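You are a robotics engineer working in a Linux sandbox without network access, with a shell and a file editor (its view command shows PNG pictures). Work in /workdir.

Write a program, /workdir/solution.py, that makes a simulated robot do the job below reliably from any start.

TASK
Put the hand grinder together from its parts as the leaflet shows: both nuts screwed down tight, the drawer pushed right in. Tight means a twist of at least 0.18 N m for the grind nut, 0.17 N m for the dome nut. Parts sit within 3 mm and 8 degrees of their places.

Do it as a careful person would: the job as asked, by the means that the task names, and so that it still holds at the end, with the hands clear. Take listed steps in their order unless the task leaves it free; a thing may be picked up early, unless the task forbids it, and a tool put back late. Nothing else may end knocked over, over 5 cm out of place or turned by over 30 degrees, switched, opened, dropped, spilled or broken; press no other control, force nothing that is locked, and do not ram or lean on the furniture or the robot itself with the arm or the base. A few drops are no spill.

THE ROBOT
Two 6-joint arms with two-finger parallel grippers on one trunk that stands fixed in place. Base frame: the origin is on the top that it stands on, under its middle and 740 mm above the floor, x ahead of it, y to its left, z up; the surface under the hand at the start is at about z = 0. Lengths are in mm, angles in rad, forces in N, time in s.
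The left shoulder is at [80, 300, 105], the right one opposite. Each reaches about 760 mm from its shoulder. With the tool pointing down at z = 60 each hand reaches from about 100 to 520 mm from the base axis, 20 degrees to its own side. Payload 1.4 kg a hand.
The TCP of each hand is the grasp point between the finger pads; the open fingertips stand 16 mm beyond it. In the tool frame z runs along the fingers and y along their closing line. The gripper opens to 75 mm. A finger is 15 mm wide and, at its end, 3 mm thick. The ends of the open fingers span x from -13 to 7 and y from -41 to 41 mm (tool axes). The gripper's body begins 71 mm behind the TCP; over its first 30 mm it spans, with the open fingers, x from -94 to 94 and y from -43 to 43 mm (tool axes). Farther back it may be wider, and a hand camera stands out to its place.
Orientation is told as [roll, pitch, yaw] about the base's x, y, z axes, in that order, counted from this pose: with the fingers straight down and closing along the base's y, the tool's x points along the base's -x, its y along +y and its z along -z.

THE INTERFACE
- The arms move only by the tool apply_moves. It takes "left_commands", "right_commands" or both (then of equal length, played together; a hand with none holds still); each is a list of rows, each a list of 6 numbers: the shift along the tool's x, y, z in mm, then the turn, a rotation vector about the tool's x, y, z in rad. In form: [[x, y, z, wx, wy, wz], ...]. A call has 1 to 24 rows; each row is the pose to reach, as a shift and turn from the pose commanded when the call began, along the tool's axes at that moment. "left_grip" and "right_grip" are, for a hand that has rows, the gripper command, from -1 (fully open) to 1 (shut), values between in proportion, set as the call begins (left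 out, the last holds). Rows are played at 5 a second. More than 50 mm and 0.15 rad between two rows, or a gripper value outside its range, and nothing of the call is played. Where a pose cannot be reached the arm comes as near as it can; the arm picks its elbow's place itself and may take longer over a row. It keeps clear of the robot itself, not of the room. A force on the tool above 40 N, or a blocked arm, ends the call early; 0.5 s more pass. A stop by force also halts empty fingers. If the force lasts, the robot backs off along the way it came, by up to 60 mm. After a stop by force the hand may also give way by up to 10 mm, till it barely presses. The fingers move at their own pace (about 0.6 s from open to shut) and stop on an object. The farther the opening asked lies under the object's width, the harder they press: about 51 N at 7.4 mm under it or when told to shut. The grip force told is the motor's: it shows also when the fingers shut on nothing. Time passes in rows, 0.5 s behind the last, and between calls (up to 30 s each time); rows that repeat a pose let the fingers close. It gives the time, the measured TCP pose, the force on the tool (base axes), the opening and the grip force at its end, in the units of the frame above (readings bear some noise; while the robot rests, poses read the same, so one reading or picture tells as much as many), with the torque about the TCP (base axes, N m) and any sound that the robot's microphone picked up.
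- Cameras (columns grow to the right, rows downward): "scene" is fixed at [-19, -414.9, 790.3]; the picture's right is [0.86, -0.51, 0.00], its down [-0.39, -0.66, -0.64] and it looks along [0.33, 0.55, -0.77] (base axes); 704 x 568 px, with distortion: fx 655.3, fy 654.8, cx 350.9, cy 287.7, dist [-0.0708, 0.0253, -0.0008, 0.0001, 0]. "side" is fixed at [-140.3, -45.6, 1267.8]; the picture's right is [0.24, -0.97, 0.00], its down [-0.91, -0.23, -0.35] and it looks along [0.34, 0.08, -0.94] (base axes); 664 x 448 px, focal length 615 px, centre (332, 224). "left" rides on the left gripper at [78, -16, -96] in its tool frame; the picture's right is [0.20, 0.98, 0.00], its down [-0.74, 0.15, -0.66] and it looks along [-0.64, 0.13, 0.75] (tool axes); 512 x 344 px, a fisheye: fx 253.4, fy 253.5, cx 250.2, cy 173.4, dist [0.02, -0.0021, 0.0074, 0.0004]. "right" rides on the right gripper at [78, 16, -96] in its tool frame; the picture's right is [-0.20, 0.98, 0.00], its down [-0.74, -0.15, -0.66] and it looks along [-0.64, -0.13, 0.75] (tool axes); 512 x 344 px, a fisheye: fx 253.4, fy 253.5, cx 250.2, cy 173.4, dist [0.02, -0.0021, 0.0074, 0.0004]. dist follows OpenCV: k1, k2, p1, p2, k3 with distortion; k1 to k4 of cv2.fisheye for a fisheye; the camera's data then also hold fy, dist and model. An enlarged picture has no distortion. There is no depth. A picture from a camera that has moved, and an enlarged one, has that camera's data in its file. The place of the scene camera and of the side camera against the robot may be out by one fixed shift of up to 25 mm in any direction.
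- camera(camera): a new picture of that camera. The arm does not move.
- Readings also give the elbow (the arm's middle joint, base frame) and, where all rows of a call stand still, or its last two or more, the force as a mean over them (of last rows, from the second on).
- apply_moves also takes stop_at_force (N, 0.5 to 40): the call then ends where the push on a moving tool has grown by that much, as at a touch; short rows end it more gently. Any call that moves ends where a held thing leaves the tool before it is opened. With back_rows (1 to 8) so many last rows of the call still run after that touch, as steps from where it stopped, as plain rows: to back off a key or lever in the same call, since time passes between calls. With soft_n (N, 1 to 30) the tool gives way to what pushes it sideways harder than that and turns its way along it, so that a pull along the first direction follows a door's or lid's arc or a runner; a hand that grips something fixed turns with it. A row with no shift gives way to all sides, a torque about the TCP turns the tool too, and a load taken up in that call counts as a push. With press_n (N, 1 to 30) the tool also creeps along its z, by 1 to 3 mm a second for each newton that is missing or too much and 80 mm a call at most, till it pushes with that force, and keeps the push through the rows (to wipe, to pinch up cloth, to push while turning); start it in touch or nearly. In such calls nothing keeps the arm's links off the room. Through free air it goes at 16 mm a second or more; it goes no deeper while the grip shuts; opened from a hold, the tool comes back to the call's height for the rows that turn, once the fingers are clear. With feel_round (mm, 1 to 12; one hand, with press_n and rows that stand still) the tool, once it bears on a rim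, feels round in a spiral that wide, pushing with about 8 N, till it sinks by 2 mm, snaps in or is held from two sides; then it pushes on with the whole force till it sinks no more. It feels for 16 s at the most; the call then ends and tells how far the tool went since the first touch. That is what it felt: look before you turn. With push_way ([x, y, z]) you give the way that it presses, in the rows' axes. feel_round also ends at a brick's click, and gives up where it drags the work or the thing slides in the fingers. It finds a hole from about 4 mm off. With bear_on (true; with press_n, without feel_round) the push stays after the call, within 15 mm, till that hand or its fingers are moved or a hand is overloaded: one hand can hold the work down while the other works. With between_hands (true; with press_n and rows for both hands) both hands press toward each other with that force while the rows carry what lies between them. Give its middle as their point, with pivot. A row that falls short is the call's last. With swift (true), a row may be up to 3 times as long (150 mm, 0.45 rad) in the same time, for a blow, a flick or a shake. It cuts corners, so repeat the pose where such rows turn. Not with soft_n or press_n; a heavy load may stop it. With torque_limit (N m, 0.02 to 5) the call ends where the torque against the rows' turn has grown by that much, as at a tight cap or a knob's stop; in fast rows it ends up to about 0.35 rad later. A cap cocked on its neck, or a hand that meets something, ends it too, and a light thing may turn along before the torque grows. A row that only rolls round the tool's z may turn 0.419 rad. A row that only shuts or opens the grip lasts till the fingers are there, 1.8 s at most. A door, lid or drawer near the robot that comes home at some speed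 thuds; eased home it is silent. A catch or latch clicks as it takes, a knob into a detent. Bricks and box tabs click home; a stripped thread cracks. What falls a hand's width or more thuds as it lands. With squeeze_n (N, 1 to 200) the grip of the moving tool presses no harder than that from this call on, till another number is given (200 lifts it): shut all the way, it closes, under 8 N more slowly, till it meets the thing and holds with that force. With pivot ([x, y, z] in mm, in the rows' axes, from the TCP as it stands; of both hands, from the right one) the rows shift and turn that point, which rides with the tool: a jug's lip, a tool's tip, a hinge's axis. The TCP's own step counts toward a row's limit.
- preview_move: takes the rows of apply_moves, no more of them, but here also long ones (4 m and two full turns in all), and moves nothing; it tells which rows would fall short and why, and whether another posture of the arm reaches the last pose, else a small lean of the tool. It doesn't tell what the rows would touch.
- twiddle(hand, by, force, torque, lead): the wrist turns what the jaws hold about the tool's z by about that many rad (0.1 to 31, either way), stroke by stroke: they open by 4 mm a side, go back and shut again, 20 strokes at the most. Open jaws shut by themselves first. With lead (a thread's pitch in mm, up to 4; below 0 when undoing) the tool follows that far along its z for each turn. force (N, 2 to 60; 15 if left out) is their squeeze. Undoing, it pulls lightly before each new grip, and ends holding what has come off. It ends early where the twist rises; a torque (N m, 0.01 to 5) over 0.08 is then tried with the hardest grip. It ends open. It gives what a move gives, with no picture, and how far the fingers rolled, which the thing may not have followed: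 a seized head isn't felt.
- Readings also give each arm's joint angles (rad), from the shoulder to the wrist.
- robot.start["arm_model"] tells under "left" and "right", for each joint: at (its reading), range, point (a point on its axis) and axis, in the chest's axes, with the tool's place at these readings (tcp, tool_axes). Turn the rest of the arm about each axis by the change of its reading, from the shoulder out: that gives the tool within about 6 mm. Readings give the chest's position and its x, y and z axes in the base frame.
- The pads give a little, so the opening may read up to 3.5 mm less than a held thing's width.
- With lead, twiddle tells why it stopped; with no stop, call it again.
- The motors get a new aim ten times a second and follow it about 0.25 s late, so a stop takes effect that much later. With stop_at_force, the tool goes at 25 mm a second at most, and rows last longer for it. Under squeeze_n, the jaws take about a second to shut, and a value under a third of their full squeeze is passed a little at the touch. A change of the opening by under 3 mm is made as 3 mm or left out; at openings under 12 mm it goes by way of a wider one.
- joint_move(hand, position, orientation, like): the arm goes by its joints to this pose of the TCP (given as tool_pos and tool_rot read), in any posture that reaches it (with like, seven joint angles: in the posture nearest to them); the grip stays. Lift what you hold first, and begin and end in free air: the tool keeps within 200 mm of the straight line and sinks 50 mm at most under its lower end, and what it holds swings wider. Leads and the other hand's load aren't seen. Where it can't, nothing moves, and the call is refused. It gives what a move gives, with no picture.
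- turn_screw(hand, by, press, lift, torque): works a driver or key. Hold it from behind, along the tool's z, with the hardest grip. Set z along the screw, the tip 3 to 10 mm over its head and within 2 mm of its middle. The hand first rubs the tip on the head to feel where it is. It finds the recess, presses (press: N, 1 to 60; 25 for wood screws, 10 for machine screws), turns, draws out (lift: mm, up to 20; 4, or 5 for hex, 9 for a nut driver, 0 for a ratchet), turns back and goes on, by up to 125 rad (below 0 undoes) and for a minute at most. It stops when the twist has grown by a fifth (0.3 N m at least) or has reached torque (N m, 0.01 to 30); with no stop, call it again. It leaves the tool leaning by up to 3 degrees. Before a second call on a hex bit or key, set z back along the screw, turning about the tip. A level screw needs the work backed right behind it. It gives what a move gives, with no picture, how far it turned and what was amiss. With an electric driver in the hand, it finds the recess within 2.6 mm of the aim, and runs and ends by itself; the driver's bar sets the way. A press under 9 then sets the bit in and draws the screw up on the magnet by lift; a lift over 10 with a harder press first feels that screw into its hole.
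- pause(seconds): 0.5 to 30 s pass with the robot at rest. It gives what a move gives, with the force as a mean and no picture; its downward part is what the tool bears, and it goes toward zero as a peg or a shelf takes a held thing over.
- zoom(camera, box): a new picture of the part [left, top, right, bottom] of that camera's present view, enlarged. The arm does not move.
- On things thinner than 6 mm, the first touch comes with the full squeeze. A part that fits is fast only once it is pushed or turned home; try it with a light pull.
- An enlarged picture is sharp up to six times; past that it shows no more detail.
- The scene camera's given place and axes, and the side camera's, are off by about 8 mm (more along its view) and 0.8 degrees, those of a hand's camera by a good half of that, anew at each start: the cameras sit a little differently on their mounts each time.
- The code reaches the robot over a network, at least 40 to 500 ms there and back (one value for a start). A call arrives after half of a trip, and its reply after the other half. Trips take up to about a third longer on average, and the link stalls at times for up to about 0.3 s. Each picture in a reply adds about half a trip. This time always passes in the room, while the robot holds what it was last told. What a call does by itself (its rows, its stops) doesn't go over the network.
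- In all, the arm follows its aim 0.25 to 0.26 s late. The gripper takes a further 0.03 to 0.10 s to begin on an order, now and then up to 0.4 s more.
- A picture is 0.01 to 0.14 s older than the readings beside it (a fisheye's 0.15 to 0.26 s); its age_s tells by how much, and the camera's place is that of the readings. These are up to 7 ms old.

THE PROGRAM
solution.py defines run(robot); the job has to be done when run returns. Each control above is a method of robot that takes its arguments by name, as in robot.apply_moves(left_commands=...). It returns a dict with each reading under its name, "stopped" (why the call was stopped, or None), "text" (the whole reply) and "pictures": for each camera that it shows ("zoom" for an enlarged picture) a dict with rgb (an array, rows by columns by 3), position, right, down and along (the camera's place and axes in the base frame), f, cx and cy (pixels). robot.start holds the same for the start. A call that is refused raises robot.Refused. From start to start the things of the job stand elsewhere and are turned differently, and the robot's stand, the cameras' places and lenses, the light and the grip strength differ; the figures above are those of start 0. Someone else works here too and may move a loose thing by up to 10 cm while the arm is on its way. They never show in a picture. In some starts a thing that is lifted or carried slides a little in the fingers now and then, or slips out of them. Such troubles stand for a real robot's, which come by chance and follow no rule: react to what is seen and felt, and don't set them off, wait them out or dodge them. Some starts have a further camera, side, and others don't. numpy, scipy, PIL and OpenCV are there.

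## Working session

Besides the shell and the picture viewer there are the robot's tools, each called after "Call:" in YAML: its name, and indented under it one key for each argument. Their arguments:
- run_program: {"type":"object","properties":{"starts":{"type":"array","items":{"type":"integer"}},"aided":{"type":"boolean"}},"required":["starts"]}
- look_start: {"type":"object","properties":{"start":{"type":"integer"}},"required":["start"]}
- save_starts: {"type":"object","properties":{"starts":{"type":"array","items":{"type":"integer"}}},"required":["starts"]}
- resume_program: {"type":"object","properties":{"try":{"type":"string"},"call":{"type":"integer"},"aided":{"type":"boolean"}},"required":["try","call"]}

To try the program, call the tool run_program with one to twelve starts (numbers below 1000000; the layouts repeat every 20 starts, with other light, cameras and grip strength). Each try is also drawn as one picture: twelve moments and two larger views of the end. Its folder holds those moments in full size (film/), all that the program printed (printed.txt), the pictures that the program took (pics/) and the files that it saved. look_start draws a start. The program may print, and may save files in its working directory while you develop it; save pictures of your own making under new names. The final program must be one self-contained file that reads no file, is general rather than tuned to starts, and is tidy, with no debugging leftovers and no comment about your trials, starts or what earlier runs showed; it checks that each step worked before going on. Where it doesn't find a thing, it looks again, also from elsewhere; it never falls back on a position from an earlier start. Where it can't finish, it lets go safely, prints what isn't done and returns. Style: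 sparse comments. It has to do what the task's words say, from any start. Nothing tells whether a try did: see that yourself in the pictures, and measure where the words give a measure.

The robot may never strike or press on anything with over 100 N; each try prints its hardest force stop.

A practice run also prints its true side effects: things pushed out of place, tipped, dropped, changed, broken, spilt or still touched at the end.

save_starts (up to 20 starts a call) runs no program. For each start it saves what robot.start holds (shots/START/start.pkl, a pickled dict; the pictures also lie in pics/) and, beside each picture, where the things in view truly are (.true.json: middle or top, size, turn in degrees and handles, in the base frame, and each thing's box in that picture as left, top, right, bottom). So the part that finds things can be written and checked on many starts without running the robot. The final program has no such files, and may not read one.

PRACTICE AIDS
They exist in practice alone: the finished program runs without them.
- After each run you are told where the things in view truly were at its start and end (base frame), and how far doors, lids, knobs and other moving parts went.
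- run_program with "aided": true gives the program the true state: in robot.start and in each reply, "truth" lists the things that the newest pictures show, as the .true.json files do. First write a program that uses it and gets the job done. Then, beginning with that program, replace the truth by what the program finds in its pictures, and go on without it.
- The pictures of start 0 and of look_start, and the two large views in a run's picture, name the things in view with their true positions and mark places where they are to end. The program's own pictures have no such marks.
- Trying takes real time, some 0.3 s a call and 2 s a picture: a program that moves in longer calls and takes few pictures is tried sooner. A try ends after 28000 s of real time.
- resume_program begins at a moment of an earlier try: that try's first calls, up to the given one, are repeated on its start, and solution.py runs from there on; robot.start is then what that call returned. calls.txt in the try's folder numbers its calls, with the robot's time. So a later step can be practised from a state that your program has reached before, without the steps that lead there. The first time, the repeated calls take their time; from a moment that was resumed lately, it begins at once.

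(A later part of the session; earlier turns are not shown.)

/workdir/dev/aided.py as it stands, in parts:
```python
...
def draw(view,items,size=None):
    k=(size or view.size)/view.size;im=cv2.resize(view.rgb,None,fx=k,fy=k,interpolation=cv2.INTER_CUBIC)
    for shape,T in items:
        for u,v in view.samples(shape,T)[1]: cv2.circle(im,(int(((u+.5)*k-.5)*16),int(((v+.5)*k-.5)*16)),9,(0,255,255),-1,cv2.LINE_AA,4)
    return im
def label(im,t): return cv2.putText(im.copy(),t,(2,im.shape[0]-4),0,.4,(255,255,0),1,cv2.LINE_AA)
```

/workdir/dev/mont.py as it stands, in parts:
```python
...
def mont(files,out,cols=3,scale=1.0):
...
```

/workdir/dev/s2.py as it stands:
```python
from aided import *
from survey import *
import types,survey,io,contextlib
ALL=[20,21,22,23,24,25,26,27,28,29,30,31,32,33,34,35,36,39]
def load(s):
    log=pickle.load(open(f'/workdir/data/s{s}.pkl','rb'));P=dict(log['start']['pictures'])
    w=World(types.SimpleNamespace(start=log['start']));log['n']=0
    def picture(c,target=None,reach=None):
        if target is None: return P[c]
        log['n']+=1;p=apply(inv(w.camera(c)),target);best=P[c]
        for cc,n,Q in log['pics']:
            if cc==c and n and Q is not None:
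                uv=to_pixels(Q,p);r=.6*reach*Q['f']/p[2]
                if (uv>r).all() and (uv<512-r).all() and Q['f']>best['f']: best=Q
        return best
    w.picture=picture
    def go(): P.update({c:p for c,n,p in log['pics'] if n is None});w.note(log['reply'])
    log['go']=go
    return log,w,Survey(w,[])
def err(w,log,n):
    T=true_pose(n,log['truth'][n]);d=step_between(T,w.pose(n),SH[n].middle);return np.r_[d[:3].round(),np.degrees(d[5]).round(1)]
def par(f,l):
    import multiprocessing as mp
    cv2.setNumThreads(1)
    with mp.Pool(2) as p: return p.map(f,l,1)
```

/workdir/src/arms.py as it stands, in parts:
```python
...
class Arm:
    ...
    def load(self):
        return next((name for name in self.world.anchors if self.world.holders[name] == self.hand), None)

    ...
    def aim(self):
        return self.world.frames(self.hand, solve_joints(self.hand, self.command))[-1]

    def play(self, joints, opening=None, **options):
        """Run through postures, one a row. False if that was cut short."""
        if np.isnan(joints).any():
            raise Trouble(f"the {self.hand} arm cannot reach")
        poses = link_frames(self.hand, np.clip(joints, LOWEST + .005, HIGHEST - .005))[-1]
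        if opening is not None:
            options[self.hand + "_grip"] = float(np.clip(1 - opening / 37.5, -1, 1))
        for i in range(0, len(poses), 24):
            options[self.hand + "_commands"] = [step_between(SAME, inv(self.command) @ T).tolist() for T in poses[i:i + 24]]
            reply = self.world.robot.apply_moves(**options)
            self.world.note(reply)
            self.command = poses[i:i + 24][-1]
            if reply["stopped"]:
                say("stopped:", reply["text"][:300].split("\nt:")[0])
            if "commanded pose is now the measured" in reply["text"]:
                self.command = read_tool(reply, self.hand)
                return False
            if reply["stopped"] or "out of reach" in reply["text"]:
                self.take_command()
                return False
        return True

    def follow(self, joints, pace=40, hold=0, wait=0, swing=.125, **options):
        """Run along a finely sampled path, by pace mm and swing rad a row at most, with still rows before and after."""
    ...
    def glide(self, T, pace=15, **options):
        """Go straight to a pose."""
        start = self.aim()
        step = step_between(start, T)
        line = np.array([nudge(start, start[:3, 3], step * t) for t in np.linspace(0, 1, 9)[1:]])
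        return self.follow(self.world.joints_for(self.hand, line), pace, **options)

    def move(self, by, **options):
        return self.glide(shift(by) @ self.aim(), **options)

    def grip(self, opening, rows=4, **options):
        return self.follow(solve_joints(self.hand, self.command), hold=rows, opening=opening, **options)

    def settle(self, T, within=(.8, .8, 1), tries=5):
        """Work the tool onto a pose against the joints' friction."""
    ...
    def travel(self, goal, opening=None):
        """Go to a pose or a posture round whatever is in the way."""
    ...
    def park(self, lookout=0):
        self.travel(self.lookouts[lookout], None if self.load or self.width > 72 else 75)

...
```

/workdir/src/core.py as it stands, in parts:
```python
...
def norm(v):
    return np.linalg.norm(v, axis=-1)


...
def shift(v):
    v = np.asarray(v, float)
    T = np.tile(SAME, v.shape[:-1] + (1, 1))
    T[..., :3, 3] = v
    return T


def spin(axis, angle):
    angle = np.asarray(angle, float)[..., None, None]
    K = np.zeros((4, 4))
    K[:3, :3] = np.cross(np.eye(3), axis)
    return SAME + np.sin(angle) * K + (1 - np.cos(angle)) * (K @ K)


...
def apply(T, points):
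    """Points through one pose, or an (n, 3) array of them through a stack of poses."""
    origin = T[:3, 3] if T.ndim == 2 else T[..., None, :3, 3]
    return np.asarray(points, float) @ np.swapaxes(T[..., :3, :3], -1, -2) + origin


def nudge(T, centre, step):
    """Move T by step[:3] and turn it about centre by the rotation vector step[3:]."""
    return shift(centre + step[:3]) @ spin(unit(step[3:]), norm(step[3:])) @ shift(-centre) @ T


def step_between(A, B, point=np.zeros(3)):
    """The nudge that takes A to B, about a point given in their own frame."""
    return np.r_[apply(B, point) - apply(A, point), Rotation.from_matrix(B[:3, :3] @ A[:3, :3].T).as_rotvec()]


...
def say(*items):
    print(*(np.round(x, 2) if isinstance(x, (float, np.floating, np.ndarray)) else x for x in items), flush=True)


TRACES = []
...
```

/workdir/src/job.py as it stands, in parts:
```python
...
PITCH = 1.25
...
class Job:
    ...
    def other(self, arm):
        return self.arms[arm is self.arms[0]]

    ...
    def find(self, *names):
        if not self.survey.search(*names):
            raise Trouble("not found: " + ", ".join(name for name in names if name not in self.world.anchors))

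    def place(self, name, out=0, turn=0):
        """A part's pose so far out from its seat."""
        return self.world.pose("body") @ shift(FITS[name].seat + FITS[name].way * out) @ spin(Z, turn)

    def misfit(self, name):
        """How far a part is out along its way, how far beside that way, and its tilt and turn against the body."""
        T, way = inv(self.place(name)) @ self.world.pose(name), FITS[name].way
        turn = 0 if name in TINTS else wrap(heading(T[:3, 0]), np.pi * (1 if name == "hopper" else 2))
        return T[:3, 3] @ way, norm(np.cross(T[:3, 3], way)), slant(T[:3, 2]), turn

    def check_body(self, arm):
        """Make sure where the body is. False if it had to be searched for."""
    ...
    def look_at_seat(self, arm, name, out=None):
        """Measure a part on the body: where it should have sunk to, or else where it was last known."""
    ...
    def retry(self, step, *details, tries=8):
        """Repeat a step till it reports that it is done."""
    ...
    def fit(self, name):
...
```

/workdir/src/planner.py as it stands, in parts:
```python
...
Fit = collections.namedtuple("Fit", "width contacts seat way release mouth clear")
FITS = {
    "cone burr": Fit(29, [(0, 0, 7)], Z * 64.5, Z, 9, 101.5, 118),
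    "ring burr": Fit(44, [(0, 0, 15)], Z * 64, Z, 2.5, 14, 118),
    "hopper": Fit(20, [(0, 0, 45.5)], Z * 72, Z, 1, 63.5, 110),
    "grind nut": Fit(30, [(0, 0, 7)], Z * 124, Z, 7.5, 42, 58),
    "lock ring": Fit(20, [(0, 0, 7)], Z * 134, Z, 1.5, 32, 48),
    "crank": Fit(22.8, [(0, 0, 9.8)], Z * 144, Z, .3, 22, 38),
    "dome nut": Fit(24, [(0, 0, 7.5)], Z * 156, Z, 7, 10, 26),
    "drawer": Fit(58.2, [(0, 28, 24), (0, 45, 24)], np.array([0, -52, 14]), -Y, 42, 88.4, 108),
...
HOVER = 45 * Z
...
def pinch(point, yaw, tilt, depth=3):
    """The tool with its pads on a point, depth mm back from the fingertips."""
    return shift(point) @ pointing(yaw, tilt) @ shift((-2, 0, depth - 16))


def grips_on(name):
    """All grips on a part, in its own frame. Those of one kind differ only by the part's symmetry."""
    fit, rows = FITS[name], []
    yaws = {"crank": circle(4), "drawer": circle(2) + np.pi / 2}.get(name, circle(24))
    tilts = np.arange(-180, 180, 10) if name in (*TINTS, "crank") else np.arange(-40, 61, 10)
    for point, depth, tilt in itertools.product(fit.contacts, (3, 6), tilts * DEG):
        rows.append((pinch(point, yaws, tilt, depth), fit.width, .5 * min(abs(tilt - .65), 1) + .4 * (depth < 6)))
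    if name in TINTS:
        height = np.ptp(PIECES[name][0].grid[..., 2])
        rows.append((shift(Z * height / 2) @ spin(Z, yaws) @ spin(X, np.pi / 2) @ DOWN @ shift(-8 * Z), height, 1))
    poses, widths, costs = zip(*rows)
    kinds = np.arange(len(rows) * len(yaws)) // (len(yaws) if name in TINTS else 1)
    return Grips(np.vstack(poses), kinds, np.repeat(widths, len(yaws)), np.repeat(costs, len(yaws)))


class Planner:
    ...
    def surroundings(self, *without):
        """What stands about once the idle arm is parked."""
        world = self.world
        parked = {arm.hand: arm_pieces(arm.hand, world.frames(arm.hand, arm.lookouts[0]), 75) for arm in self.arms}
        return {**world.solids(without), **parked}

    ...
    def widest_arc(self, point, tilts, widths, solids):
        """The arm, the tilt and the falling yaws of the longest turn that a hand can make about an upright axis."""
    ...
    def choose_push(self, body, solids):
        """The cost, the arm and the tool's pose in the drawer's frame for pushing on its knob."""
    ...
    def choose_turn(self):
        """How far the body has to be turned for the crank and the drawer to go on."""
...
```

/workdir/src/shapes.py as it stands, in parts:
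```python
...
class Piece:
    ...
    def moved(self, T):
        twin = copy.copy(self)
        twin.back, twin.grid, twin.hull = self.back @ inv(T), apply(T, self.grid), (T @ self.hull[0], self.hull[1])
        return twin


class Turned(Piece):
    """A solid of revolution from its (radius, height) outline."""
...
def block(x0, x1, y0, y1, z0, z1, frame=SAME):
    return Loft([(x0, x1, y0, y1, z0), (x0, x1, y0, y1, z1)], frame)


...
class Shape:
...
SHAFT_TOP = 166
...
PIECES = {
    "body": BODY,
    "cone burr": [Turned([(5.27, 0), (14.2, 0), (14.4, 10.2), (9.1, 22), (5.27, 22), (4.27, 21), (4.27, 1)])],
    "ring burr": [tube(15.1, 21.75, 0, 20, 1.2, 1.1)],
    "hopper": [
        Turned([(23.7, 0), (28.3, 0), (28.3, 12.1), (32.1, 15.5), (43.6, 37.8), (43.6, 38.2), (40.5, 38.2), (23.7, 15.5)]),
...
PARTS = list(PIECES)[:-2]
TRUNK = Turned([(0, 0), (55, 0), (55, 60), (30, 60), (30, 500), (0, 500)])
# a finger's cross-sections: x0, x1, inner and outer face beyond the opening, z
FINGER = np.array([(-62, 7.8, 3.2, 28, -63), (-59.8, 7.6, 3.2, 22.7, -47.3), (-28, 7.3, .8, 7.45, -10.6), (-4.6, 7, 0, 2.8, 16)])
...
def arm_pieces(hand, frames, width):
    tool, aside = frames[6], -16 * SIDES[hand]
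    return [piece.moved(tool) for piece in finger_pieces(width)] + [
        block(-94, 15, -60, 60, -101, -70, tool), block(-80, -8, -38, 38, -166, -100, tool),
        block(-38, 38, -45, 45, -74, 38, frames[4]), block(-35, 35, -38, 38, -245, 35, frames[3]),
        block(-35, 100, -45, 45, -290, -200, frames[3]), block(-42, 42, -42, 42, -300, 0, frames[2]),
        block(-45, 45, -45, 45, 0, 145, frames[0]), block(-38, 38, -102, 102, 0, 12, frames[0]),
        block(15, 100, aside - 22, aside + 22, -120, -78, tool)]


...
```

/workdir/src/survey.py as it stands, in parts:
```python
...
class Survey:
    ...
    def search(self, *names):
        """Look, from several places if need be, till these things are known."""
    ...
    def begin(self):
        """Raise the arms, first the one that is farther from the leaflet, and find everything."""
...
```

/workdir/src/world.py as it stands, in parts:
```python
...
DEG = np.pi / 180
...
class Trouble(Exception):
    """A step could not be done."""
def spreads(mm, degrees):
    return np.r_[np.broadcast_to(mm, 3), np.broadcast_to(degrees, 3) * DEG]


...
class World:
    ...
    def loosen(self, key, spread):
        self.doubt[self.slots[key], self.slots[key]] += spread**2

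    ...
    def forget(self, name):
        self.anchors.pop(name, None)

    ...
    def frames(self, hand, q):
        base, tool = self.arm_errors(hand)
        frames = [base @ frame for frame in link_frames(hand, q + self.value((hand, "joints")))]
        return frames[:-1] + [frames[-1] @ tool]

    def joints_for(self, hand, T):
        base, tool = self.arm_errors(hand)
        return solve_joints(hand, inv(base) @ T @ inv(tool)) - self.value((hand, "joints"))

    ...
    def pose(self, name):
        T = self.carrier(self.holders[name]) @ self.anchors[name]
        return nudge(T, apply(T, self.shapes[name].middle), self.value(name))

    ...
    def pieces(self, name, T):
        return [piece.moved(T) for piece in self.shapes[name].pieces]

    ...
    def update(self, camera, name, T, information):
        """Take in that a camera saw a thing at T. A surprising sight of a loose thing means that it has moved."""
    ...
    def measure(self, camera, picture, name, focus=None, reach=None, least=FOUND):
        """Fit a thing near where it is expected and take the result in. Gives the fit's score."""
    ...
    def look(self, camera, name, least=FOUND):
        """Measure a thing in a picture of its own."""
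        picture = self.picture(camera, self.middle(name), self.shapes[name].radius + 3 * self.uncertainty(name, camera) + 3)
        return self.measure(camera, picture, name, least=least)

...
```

View /workdir/pics/m.png

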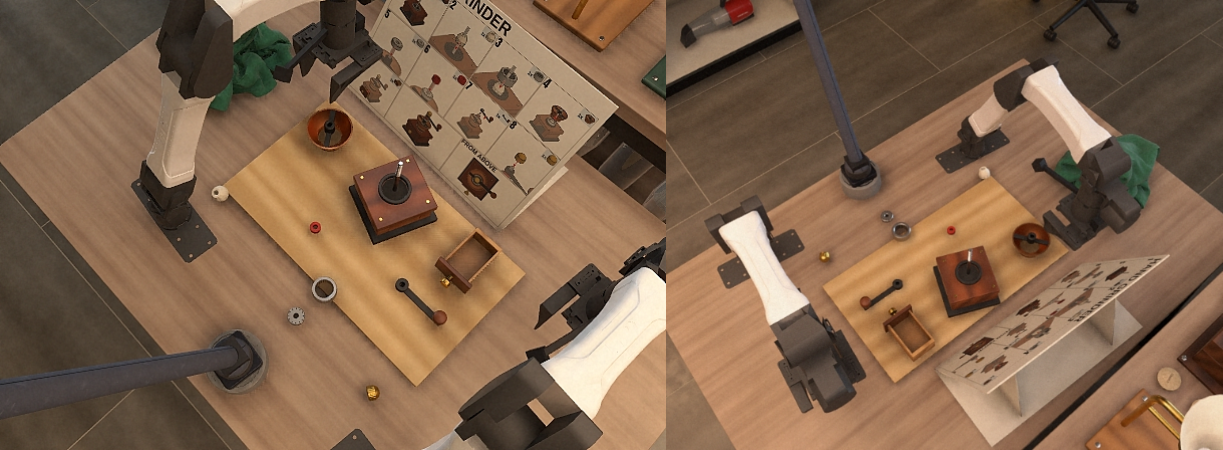

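```bash
cd /workdir/src && python3 - <<'E'
s=open('shapes.py').read()
s=s.replace("block(-45, 45, -45, 45, 0, 145, frames[0]), block(-38, 38, -102","TURRET.moved(frames[0]), block(-38, 38, -102")
s=s.replace("# a finger's cross","TURRET = Turned([(0, 0), (42, 0), (42, 140), (0, 140)])\n# a finger's cross")
open('shapes.py','w').write(s)
s=open('planner.py').read()
s=s.replace("Fit(29, [(0, 0, 7)]","Fit(29, [(0, 0, 7), (0, 0, 11)]").replace("Fit(44, [(0, 0, 15)]","Fit(44, [(0, 0, 15), (0, 0, 19)]")
s=s.replace("Fit(30, [(0, 0, 7)]","Fit(30, [(0, 0, 7), (0, 0, 10)]").replace("Fit(20, [(0, 0, 7)]","Fit(20, [(0, 0, 7), (0, 0, 10)]").replace("[(0, 0, 7.5)]","[(0, 0, 7.5), (0, 0, 11)]")
s=s.replace("+ .4 * (depth < 6)))","+ .4 * (depth < 6) + .8 * fit.contacts.index(point)))")
open('planner.py','w').write(s)
s=open('job.py').read()
s+='''
    def reach_arc(self, name, point, tilts, width, solids):
        """Bring an open hand round a thing on the shaft, ready for the longest turn."""
        arm, tilt, yaws = self.planner.widest_arc(point(), tilts, (width, width + 14), solids)
        if arm is None:
            raise Trouble(f"there is no room to turn the {name}")
        say("arc", arm.hand, tilt, yaws[[0, -1]])
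        self.other(arm).park()
        middle = yaws[len(yaws) // 2]
        above = Z * (self.world.pose("body")[2, 3] + SHAFT_TOP + 40 - point()[2])
        arm.travel(pinch(point() + above, middle, tilt), width + 24)
        if not self.check_body(arm):
            raise Trouble("the body is not where it was")
        self.world.look(arm.hand, "body")
        arm.glide(pinch(point() + above, middle, tilt))
        arm.glide(pinch(point() + 4 * Z, middle, tilt), hold=1)
        return arm, tilt, yaws

    def screw(self, name):
        """Run a nut down stroke by stroke, then tighten it."""
        world, width = self.world, FITS[name].width
        out, height = self.misfit(name)[0], FITS[name].contacts[0][2] + (name == "dome nut")

        def point():
            return self.place(name, max(out, 0) + height)[:3, 3]

        def arc(yaws):
            return world.joints_for(arm.hand, shift(lead) @ pinch(point(), yaws, tilt))

        arm, tilt, yaws = self.reach_arc(name, point, (.55, .7), width, self.planner.surroundings(name))
        at, lead, firm, tight = len(yaws) // 2, np.zeros(3), out < .5, 0
        for stroke in range(45):
            if stroke % 6 == 0:
                world.loosen(name, spreads([.1, .1, 1], .3))
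                picture = world.picture(arm.hand, world.middle(name), 55)
                scores = [world.measure(arm.hand, picture, "body", world.middle(name), 45)]
                scores += [world.measure(arm.hand, picture, part) for part in ("hopper", "lock ring", name) if world.holders.get(part) == "body"]
                say("height", np.array(scores), out, self.misfit(name)[0])
                out = self.misfit(name)[0]
            arm.follow(arc(yaws[at::-1]), wait=3, hold=1, swing=.14, opening=width + 14)
            goal = pinch(point(), yaws[0], tilt)
            miss = step_between(goal, arm.pose)
            arm.settle(goal, (2.5, 2.5, 1.5))
            lead = np.clip(arm.aim()[:3, 3] - goal[:3, 3], -3, 3)
            arm.grip(0, 4, squeeze_n=50 if firm else 25)
            gripped, before, tq = arm.width, arm.pose, world.reply[arm.hand + "_wrist_torque"][2]
            if not width - 6 < gripped < width + 1.5:
                raise Trouble(f"the {name} was not gripped")
            if firm:
                free = arm.follow(arc(yaws[:9]), swing=.035, torque_limit=.26)
            else:
                free = arm.follow(arc(yaws), swing=.13, torque_limit=.15)
            turned = -step_between(before, arm.pose)[5]
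            at = int(np.clip(round(turned / .1), 0, len(yaws) - 1))
            say("stroke", stroke, firm, free, out, "turned", turned, "w", gripped, arm.width, "tq", tq, world.reply[arm.hand + "_wrist_torque"][2], "miss", miss[:3], step_between(pinch(point(), yaws[0] - turned, tilt), arm.pose)[:3])
            sunk = min(turned / (2 * np.pi) * PITCH, max(out, 0))
            world.anchors[name] = shift(-Z * sunk) @ world.anchors[name]
            out -= sunk
            tight = (tight + 1) * (firm and not free)
            if tight == 2:
                break
            firm = not free or (out < .3 and not firm)
        arm.grip(width + 14)
        arm.move(Z * (SHAFT_TOP + 45 - FITS[name].seat[2] - height))
        seen = self.look_at_seat(arm, name)
        return tight == 2 and seen and self.misfit(name)[0] < 2

    def push_drawer(self):
        world = self.world
        cost, arm, tool = self.planner.choose_push(world.pose("body"), self.planner.surroundings("drawer"))
        if cost == np.inf:
            raise Trouble("the drawer's knob is out of reach")
        self.other(arm).park()
        out = self.misfit("drawer")[0] + 14
        arm.travel(shift(HOVER) @ self.place("drawer", out) @ tool, 0)
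        if not self.check_body(arm):
            return False
        arm.glide(self.place("drawer", out) @ tool, hold=1)
        arm.settle(self.place("drawer", out) @ tool, (2, 2, 2))
        arm.glide(self.place("drawer", 8) @ tool, pace=6)
        arm.glide(self.place("drawer", -10) @ tool, pace=2, hold=2)
        say("pushed", step_between(self.place("drawer") @ tool, arm.pose), world.reply[arm.hand + "_ft_force"])
        arm.glide(self.place("drawer", 25) @ tool)
        arm.move(HOVER, opening=75)
        return self.look_at_seat(arm, "drawer", 0) and self.misfit("drawer")[0] < 1.5

    def turn_body(self):
        """Turn the body by its shaft, with most of its weight taken off the board, till its opening can be reached."""
        world = self.world
        self.find("body")
        angle = self.planner.choose_turn()
        if abs(angle) < 20 * DEG:
            return True

        def point():
            return apply(world.pose("body"), Z * 118)

        solids = {**self.planner.surroundings(), "body": world.pieces("body", world.pose("body"))[:7]}
        arm, tilt, yaws = self.reach_arc("body", point, (.1, .3), 8, solids)
        count = min(int(abs(angle) / .1) + 3, len(yaws))
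        half, start = len(yaws) // 2, (len(yaws) - count) // 2
        used = yaws[start:start + count][::1 if angle < 0 else -1]
        arm.follow(world.joints_for(arm.hand, pinch(point(), np.linspace(yaws[half], used[0], 12), tilt, 12)), hold=1)
        arm.settle(pinch(point(), used[0], tilt, 12), (1, 1, 4))
        arm.grip(0, 5, squeeze_n=200)
        say("shaft width", arm.width)
        if arm.width < 3:
            raise Trouble("the shaft was not gripped")
        held, hinge = arm.pose, point()
        for _ in range(6):
            miss = step_between(arm.pose, shift(3 * Z) @ held)
            say("lift", miss * [1, 1, 1, 57, 57, 57], step_between(held, arm.aim()) * [1, 1, 1, 57, 57, 57], world.reply[arm.hand + "_ft_force"])
            if miss[2] < 1:
                break
            arm.glide(nudge(arm.aim(), arm.aim()[:3, 3], miss + np.r_[0, 0, 6, 0, 0, 0]), pace=4, hold=1)
        lead = step_between(held, arm.aim())
        poses = shift(hinge) @ spin(Z, used - used[0]) @ shift(-hinge) @ held
        arm.follow(world.joints_for(arm.hand, np.array([nudge(T, T[:3, 3], lead) for T in poses])), swing=.08, hold=1)
        say("turned", step_between(poses[-1], arm.pose) * [1, 1, 1, 57, 57, 57], world.reply[arm.hand + "_ft_force"], arm.width)
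        arm.glide(poses[-1], pace=3, hold=1)
        arm.grip(30)
        arm.move(Z * 75)
        for name in FITS.keys() & world.anchors.keys():
            if norm((world.middle(name) - hinge)[:2]) < 100 + world.shapes[name].radius:
                world.forget(name)
        world.forget("body")
        self.survey.search(*PARTS)
        return False

    def steps(self):
        yield "the body turned to where it can be worked on", self.turn_body
        for name in FITS:
            yield f"the {name} fitted", self.fit, name
            if name.endswith("nut"):
                yield f"the {name} tightened", self.screw, name
        yield "the drawer pushed in", self.push_drawer

    def run(self):
        steps = list(self.steps())
        try:
            self.survey.begin()
            while steps:
                self.retry(*steps[0][1:])
                print("Done:", steps.pop(0)[0], flush=True)
        except (Trouble, self.world.robot.Refused) as trouble:
            print(f"Stopped, as {trouble}. Not done:", "; ".join(step[0] for step in steps))
        self.survey.park(0)


def run(robot):
    Job(robot).run()
'''
open('job.py','w').write(s)
E
cd ../dev; cat > live.py <<'E'
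# dev wrapper: traces, checkpoints after each step, resume from a checkpoint
import os;os.environ['OMP_NUM_THREADS']=os.environ['OPENBLAS_NUM_THREADS']='1'
from aided import *
import job,core,traceback
cv2.setNumThreads(1)
class Count:
    def __init__(s,r,n=0): s.r=r;s.n=n;s.start=r.start;s.Refused=r.Refused
    def __getattr__(s,k):
        def f(**a): s.n+=1;return getattr(s.r,k)(**a)
        return f
def run(robot,resume=None,stop=None):
    R=Count(robot);ims=[];os.makedirs('tr',exist_ok=True);sheet=[0]
    def flush():
        if ims: mont(ims,'tr/%02d.jpg'%sheet[0],8);sheet[0]+=1;ims.clear()
    def hook(c,n,view,shape,T,score):
        ims.append(label(draw(view,[(shape,T)],170),'%d %s %s %.2f'%(R.n,c[:2],n[:5],score)))
        if len(ims)==32: flush()
    core.TRACES[:]=[hook]
    if resume:
        J,R.n,k0=pickle.load(open(resume,'rb'));J.world.robot=R;J.world.shapes.update({n:Shape(p) for n,p in PIECES.items()})
        steps=list(J.steps());J.steps=lambda:steps[k0:];J.survey.begin=lambda:None
    else: J=job.Job(R);k0=0
    k=[k0];retry=J.retry
    def again(step,*a,**kw):
        saved={x:J.__dict__.pop(x) for x in('retry','steps') if x in J.__dict__};J.survey.__dict__.pop('begin',0);J.world.robot=None
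        ov,J.survey.overviews=J.survey.overviews,{};L=J.world.lenses;J.world.lenses={c:{**p,'rgb':np.zeros(p['rgb'].shape[:2]+(0,))} for c,p in L.items()};sh,J.world.shapes=J.world.shapes,{}
        J.world.reply={x:v for x,v in J.world.reply.items() if x!='pictures'}
        pickle.dump((J,R.n,k[0]),open('ck%d.pkl'%k[0],'wb'));J.__dict__.update(saved);J.world.robot=R;J.survey.overviews=ov;J.world.lenses=L;J.world.shapes=sh
        print('#### step',k[0],step.__name__,a,'call',R.n,'cpu',round(time.process_time()),flush=True)
        if k[0]==stop: raise KeyboardInterrupt
        k[0]+=1;return retry(step,*a,**kw)
    J.retry=again
    try: J.run()
    except KeyboardInterrupt: pass
    finally: flush()
def quiet(robot,*a,**k):
    with open('log.txt','w') as f,contextlib.redirect_stdout(f):
        try: run(robot,*a,**k)
        except Exception: traceback.print_exc(file=f)
    L=open('log.txt').read().split('\n');print('\n'.join([l[:110] for l in L if l.startswith(('Trying','Stopped','Trace'))][:6]+[l[:150] for l in L[-2:]]))
E
cat > ../solution.py <<'E'
import sys;sys.path.insert(0,'/workdir/dev')
import live
def run(robot): live.quiet(robot)
E
OMP_NUM_THREADS=1 timeout 570 python3 t5.py 23 22 2>&1 | sort | tail -20; python3 -c "import live"
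```

```text
22 turn 0 (0s) cone:l40/40 ring:l50/38 hopp:l40/40 grin:l40/12 arc r 0.7 2.6 lock:l30/30 cran:l20/20>(332,156)l40/40 dome:r30/30 arc l 0.85 2.3 draw:r40/40>(265,165)l40/40 23s
23 turn 0 (0s) cone:FAIL the cone burr cannot be gripped ring:l40/40 hopp:l40/40 grin:l30/30 arc l 0.7 2.6 lock:l30/30 cran:r20/20>(286,-112)r40/40 dome:missing arc l 0.85 2.4 draw:l40/40 20s
```

Call:
run_program:
  starts: [5]

```text
start 5: the program ran to its end; ended at 720 s after 347 calls; force stops 0; side effects: none; picture: runs/034_start5/film.png
truly, at the start (base frame, mm): hand grinder body middle [384.0, 21.0, 93.0], turned -85.0 degrees; cone burr middle [331.0, 252.0, 21.0], turned -78.0 degrees; ring burr middle [249.0, 7.0, 20.0], turned 43.0 degrees; copper hopper middle [424.0, 227.0, 36.0], turned -85.0 degrees; lock ring middle [311.0, 120.0, 15.0], turned 36.0 degrees; hand grinder crank middle [313.0, -190.0, 28.0], turned 81.0 degrees; hand grinder drawer middle [431.0, -141.0, 31.0], turned -85.0 degrees; grind nut middle [255.0, -92.0, 15.0], turned -85.0 degrees; dome nut middle [228.0, -182.0, 20.0], turned 118.0 degrees; green staff t-shirt middle [349.0, 478.0, 40.0], its own corners (two of the hem, then the upper outer ends) [[426.0, 378.0, 2.0], [228.0, 478.0, 2.0], [236.0, 462.0, 19.0], [401.0, 486.0, 1.0]], the middle of its top edge [270.0, 524.0, 11.0], 14% lying open; grinder parts board middle [346.0, 17.0, 5.0], turned -85.0 degrees; grinder leaflet middle [623.0, 18.0, 133.0], turned -83.0 degrees
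truly, at the end (base frame, mm): hand grinder body middle [384.0, 21.0, 93.0], turned -85.0 degrees; cone burr middle [381.0, 21.0, 85.0], turned -114.0 degrees; ring burr middle [380.0, 20.0, 84.0], turned 39.0 degrees; copper hopper middle [380.0, 21.0, 108.0], turned -85.0 degrees; lock ring middle [311.0, 120.0, 15.0], turned 36.0 degrees; hand grinder crank middle [313.0, -190.0, 28.0], turned 81.0 degrees; hand grinder drawer middle [431.0, -141.0, 31.0], turned -85.0 degrees; grind nut middle [381.0, 20.0, 139.0], turned -79.0 degrees; dome nut middle [228.0, -182.0, 20.0], turned 118.0 degrees; green staff t-shirt middle [349.0, 478.0, 40.0], its own corners (two of the hem, then the upper outer ends) [[426.0, 378.0, 2.0], [228.0, 478.0, 2.0], [236.0, 462.0, 19.0], [401.0, 486.0, 1.0]], the middle of its top edge [270.0, 524.0, 11.0], 14% lying open
Trying again: the right arm cannot reach
Trying again: the right arm cannot reach
Trying again: the right arm cannot reach
Trying again: the right arm cannot reach
Trying again: the right arm cannot reach
Trying again: the right arm cannot reach
Stopped, as it did not work in several tries. Not done: the grind nut tightened; the lock ring fitted; the crank fitted; the dome nut fitted; the dome
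```

```bash
cd /workdir; sed 's/  */ /g; s/\[ /[/g' runs/034_start5/log.txt | cut -c1-150 | grep -v unsure | awk '/step 1 /,/step 2 /; /step 5 /,0' | head -75
```

```text
#### step 1 fit ('cone burr',) call 28 cpu 73
grip cone burr left 1.7 0.75 1.7 phi 40.0 tilt 40.0 29.0
inspect cone burr 0.83 0.71 [0.74 -1.11 0. ] 1.09
low look 0.64 4.96 [0.8 0.58 0.02 0. -0.01 0.04]
at grip [0.29 -0.43 -0.11 -0. -0. -0. ]
width 27.7
in hand left 0.74 0.43 [-0.81 0.12 9.36] 1.69
body right 0.73 0.65
body right 0.73 0.32
sight right [0.66 1.14 0.49 1.6 ] [1.35 0.92 113.4 ] 2.94
sight left [0.67 3.06 0.64 4.67] [0.38 1.62 111.44] 0.58
sight right [0.72 0.81 0.47 0.96] [0.66 -0.25 105.4 ] 0.86
sight left [0.8 5.71 0.66 2. ] [1.19 -0.86 106.19] 0.6
peck [0. 0.] 92.5 [99.38 1.81 0.02 0. ]
sight right [0.74 0.6 0.47 1.04] [-1.1 -0.18 107.39] 1.54
sight left [0.73 2.87 0.64 7.71] [-1.59 0.06 106.49] 0.51
peck [0. 0.] 92.5 [91.35 1.21 0.01 0. ]
lowered [10.97 1.41 0.01 0. ]
seat cone burr right [0.73 0.78] [0.26 0.39 2.24 0. ] 2.1
seat cone burr left [0.73 0.74] [-0.66 0.19 1.16 0. ] 0.56
Done: the cone burr fitted
#### step 2 fit ('ring burr',) call 76 cpu 81
#### step 5 screw ('grind nut',) call 171 cpu 103
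arc right 0.7 [1.88 -0.32]
body left 0.71 2.67
height [0.57 0.69 0.61] 6.83 7.51
stroke 0 False True 7.51 turned 2.2 w 28.2 27.8 tq -0.01 0.1 miss [-1.36 -0.2 0.05] [-1. -0.78 0.3 ]
stroke 1 False True 7.07 turned 2.2 w 29.0 29.0 tq 0.0 0.11 miss [-1.39 -0.9 0.37] [-0.68 -1.81 -0.61]
stroke 2 False True 6.63 turned 2.2 w 28.2 27.8 tq -0.03 0.06 miss [-0.57 -0.33 0.4 ] [-1.52 -0.81 0.25]
stroke 3 False True 6.2 turned 2.2 w 29.0 29.0 tq -0.02 0.05 miss [-0.88 -0.21 0.42] [-0.86 -1.54 -1.64]
stroke 4 False True 5.76 turned 2.2 w 28.2 27.8 tq 0.04 0.11 miss [-1.27 -0.93 0.69] [-1.89 -0.68 0.56]
stroke 5 False True 5.32 turned 2.2 w 29.0 29.0 tq -0.05 0.03 miss [-0.97 -0.12 0.79] [-1.49 -0.61 0.49]
height [0.7 0.68 0.59] 4.89 4.9
stroke 6 False True 4.9 turned 2.2 w 28.2 27.8 tq 0.02 0.06 miss [-2.01 -0.36 0.58] [-1.1 -0.54 0.38]
stroke 7 False True 4.46 turned 2.19 w 29.0 29.0 tq 0.0 0.08 miss [-1.41 -1.1 0.46] [-1.06 0.18 -0.09]
stroke 8 False True 4.03 turned 2.19 w 28.2 27.8 tq -0.01 0.07 miss [-1.63 0.02 0.56] [-0.86 -0.07 0.94]
stroke 9 False True 3.59 turned 2.19 w 29.0 29.0 tq -0.04 0.09 miss [-1.22 0.16 0.04] [-0.15 -0.17 -0.42]
stroke 10 False True 3.16 turned 2.19 w 28.2 27.8 tq 0.02 0.05 miss [-0.27 -1.16 -0.12] [-1.37 0.14 -0.2 ]
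stroke 11 False True 2.72 turned 2.19 w 29.0 29.0 tq 0.0 0.04 miss [-1.29 -0.23 0.79] [-0.76 0.24 0.22]
height [0.6 0.69 0.58] 2.29 2.27
stroke 12 False True 2.27 turned 2.19 w 28.2 27.8 tq 0.01 0.05 miss [-0.04 -0.71 -0.21] [-1.08 0.37 -0.65]
stroke 13 False True 1.83 turned 2.19 w 29.0 29.0 tq -0.02 0.11 miss [-0.14 -0.11 0.12] [-0.49 0.21 -1.05]
stroke 14 False True 1.39 turned 2.19 w 28.2 27.8 tq 0.0 0.08 miss [0.46 -1.14 -0.23] [-1.08 0.37 -1.92]
stroke 15 False True 0.96 turned 2.19 w 29.0 29.0 tq 0.02 0.08 miss [-1.64 0.4 0.17] [-1.18 0.3 -0.87]
stroke 16 False True 0.52 turned 2.19 w 28.2 27.8 tq 0.02 0.11 miss [-0.95 -0.83 0.45] [-0.77 0.04 -0.22]
stopped: t: 528.8
left_tool_pos: [277.7, 234.5, 377.2]
left_tool_rot: [-0.775, 0.778, 1.592]
left_ft_force: [0.1, -0.3, 1.0]
left_wrist_torque: [0.0, 0.03, -0.01]
left_width: 74.6
left_grip_force: 0.1
left_joint angles: [-0.443, -0.6, 0.0, 1.7, 1.339, 0.731, 1.805]
left_elbow: [-56.8, 245.0, 323.1]
right_too
stroke 17 True False 0.09 turned 0.33 w 28.8 28.8 tq -0.05 0.06 miss [-0.94 -1.23 -0.43] [-0.43 0.64 -0.92]
height [0.58 0.65 0.52] 0.02 0.21
stopped: t: 535.4
left_tool_pos: [277.9, 234.8, 377.1]
left_tool_rot: [-0.773, 0.778, 1.592]
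left_ft_force: [-0.2, 0.2, 1.1]
left_wrist_torque: [-0.01, -0.01, -0.01]
left_width: 74.6
left_grip_force: 0.1
left_joint angles: [-0.443, -0.6, 0.0, 1.7, 1.339, 0.731, 1.803]
left_elbow: [-56.8, 245.0, 323.1]
right_
stroke 18 True False 0.21 turned 0.06 w 27.5 27.5 tq 0.05 0.02 miss [-1.31 -0.16 0.41] [-0.65 1.41 -0.16]
Trying again: the right arm cannot reach
arc right 0.7 [1.88 -0.42]
body left 0.71 4.18
height [0.67 0.73 0.65] 0.2 -0.0
stopped: t: 553.3
left_tool_pos: [277.9, 234.8, 377.1]
left_tool_rot: [-0.773, 0.778, 1.592]
```

```bash
cd /workdir; grep -n -i -e torque -e stop runs/034_start5/calls.txt | head -3 | cut -c1-300; sed -n '226,240p' runs/034_start5/calls.txt | cut -c1-160; sed 's/  */ /g; s/\[ /[/g' runs/034_start5/log.txt | cut -c1-130 | awk '/step 2 /,/step 5 /' | grep -e peck -e lowered -e seat -e grip -e width
```

```text
226 498.4 s apply_moves
227 503.7 s apply_moves
228 509.0 s apply_moves
229 511.5 s apply_moves
230 517.1 s apply_moves
231 522.0 s apply_moves
232 523.9 s apply_moves
233 528.8 s apply_moves
234 528.9 s zoom
235 531.9 s apply_moves
236 533.8 s apply_moves
237 535.4 s apply_moves
238 537.3 s apply_moves
239 538.1 s apply_moves
240 539.6 s apply_moves
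grip ring burr right 0.69 0.03 0.69 phi 40.0 tilt 40.01 44.0
at grip [-1.15 -0.48 -0.19 0. -0. 0. ]
width 43.4
peck [0. 0.] 5 [7.59 1.51 0.01 0. ]
lowered [2.57 0.86 0. 0. ]
seat ring burr left [0.69 0.77] [0.64 0.6 0.82 0. ] 2.15
seat ring burr right [0. 0.] [0.64 0.6 0.82 0. ] 2.15
seat ring burr scene [0.67 0.78] [-0.32 0.44 0.12 0. ] 0.65
grip hopper left 0.54 0.07 0.54 phi 40.0 tilt 40.0 20
at grip [0.05 0.21 0.22 -0. -0. -0. ]
width 18.9
peck [0. 0.] 54.5 [51.84 0.45 0. 0. ]
lowered [0.01 0.54 0. 0. ]
seat hopper right [0.72 0.76] [-0.57 0.76 0.39 -0.11] 1.9
seat hopper left [0. 0.] [-0.57 0.76 0.39 -0.11] 1.9
seat hopper scene [0.72 0.76] [-0.5 0.65 0.19 -0.23] 0.64
grip grind nut left 1.24 0.62 1.24 phi 30.0 tilt 30.02 30.0
at grip [0.2 -0.13 -1.24 0. 0. -0. ]
width 28.8
peck [0. 0.] 33 [31.68 0.31 0. 0. ]
lowered [7.26 0.58 0. 0. ]
seat grind nut right [0.75 0.58] [7.82 0.7 1.95 0. ] 1.97
seat grind nut left [0.72 0.65] [6.83 0.13 1.12 0. ] 0.51
```

```bash
cd /workdir/src && python3 - <<'E'
s=open('arms.py').read()
s=s.replace('''say("stopped:", reply["text"][:300].split("\\nt:")[0])''','''say("stopped:", reply["stopped"])''')
open('arms.py','w').write(s)
s=open('job.py').read()
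s=s.replace('''            tight = (tight + 1) * (firm and not free)
''','''            tight = (tight + 1) * (firm and not free)
            if tight:
                for k in range(5):
                    arm.glide(nudge(arm.aim(), point(), np.r_[0, 0, 0, 0, 0, -.02]))
                    say("  prove", world.reply[arm.hand + "_wrist_torque"][2], step_between(arm.aim(), arm.pose)[5] / DEG, -step_between(before, arm.pose)[5] / DEG, arm.width)
''')
s=s.replace('''        arm.grip(width + 14)
        arm.move(Z * (SHAFT_TOP + 45''','''        arm.follow(arc(np.linspace(yaws[at], yaws[len(yaws) // 2], 12)), wait=3, opening=width + 14)
        arm.move(Z * (SHAFT_TOP + 40''')
s=s.replace('''        arm.grip(30)
        arm.move(Z * 75)''','''        arm.grip(30)
        arm.glide(pinch(hinge + 75 * Z, yaws[half], .6))''')
s=s.replace("arm.travel(pinch(point() + above, middle, tilt), width + 24)","arm.travel(pinch(point() + above, middle, max(tilt, .6)), width + 24)")
s=s.replace("arm.glide(pinch(point() + above, middle, tilt))","arm.glide(pinch(point() + above, middle, max(tilt, .6)))")
open('job.py','w').write(s)
E
cat > ../solution.py <<'E'
import sys;sys.path.insert(0,'/workdir/dev')
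import live
def run(robot): live.quiet(robot,'/workdir/runs/034_start5/ck5.pkl')
E
```

```text
(no output)
```

Call:
resume_program:
  try: "034_start5"
  call: 171

```text
start 5: the program ran to its end; ended at 802 s after 196 calls; force stops 0; side effects: none; picture: runs/035_start5/film.png
truly, at the start (base frame, mm): hand grinder body middle [384.0, 21.0, 93.0], turned -85.0 degrees; cone burr middle [331.0, 252.0, 21.0], turned -78.0 degrees; ring burr middle [249.0, 7.0, 20.0], turned 43.0 degrees; copper hopper middle [424.0, 227.0, 36.0], turned -85.0 degrees; lock ring middle [311.0, 120.0, 15.0], turned 36.0 degrees; hand grinder crank middle [313.0, -190.0, 28.0], turned 81.0 degrees; hand grinder drawer middle [431.0, -141.0, 31.0], turned -85.0 degrees; grind nut middle [255.0, -92.0, 15.0], turned -85.0 degrees; dome nut middle [228.0, -182.0, 20.0], turned 118.0 degrees; green staff t-shirt middle [349.0, 478.0, 40.0], its own corners (two of the hem, then the upper outer ends) [[426.0, 378.0, 2.0], [228.0, 478.0, 2.0], [236.0, 462.0, 19.0], [401.0, 486.0, 1.0]], the middle of its top edge [270.0, 524.0, 11.0], 14% lying open; grinder parts board middle [346.0, 17.0, 5.0], turned -85.0 degrees; grinder leaflet middle [623.0, 18.0, 133.0], turned -83.0 degrees
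truly, at the end (base frame, mm): hand grinder body middle [384.0, 21.0, 93.0], turned -85.0 degrees; cone burr middle [381.0, 21.0, 85.0], turned -114.0 degrees; ring burr middle [381.0, 20.0, 84.0], turned 39.0 degrees; copper hopper middle [381.0, 20.0, 108.0], turned -89.0 degrees; lock ring middle [381.0, 21.0, 149.0], turned 29.0 degrees; hand grinder crank middle [388.0, -22.0, 168.0], turned -81.0 degrees; hand grinder drawer middle [431.0, -141.0, 31.0], turned -85.0 degrees; grind nut middle [381.0, 20.0, 139.0], turned -76.0 degrees; dome nut middle [228.0, -182.0, 20.0], turned 118.0 degrees; green staff t-shirt middle [349.0, 478.0, 40.0], its own corners (two of the hem, then the upper outer ends) [[426.0, 378.0, 2.0], [228.0, 478.0, 2.0], [236.0, 462.0, 19.0], [401.0, 486.0, 1.0]], the middle of its top edge [270.0, 524.0, 11.0], 14% lying open
Stopped, as it did not work in several tries. Not done: the dome nut fitted; the dome nut tightened; the drawe
Stopped, as it did not work in several tries. Not done: the dome nut fitted; the dome nut tightened; the drawer fitted; the drawer pushed in
```

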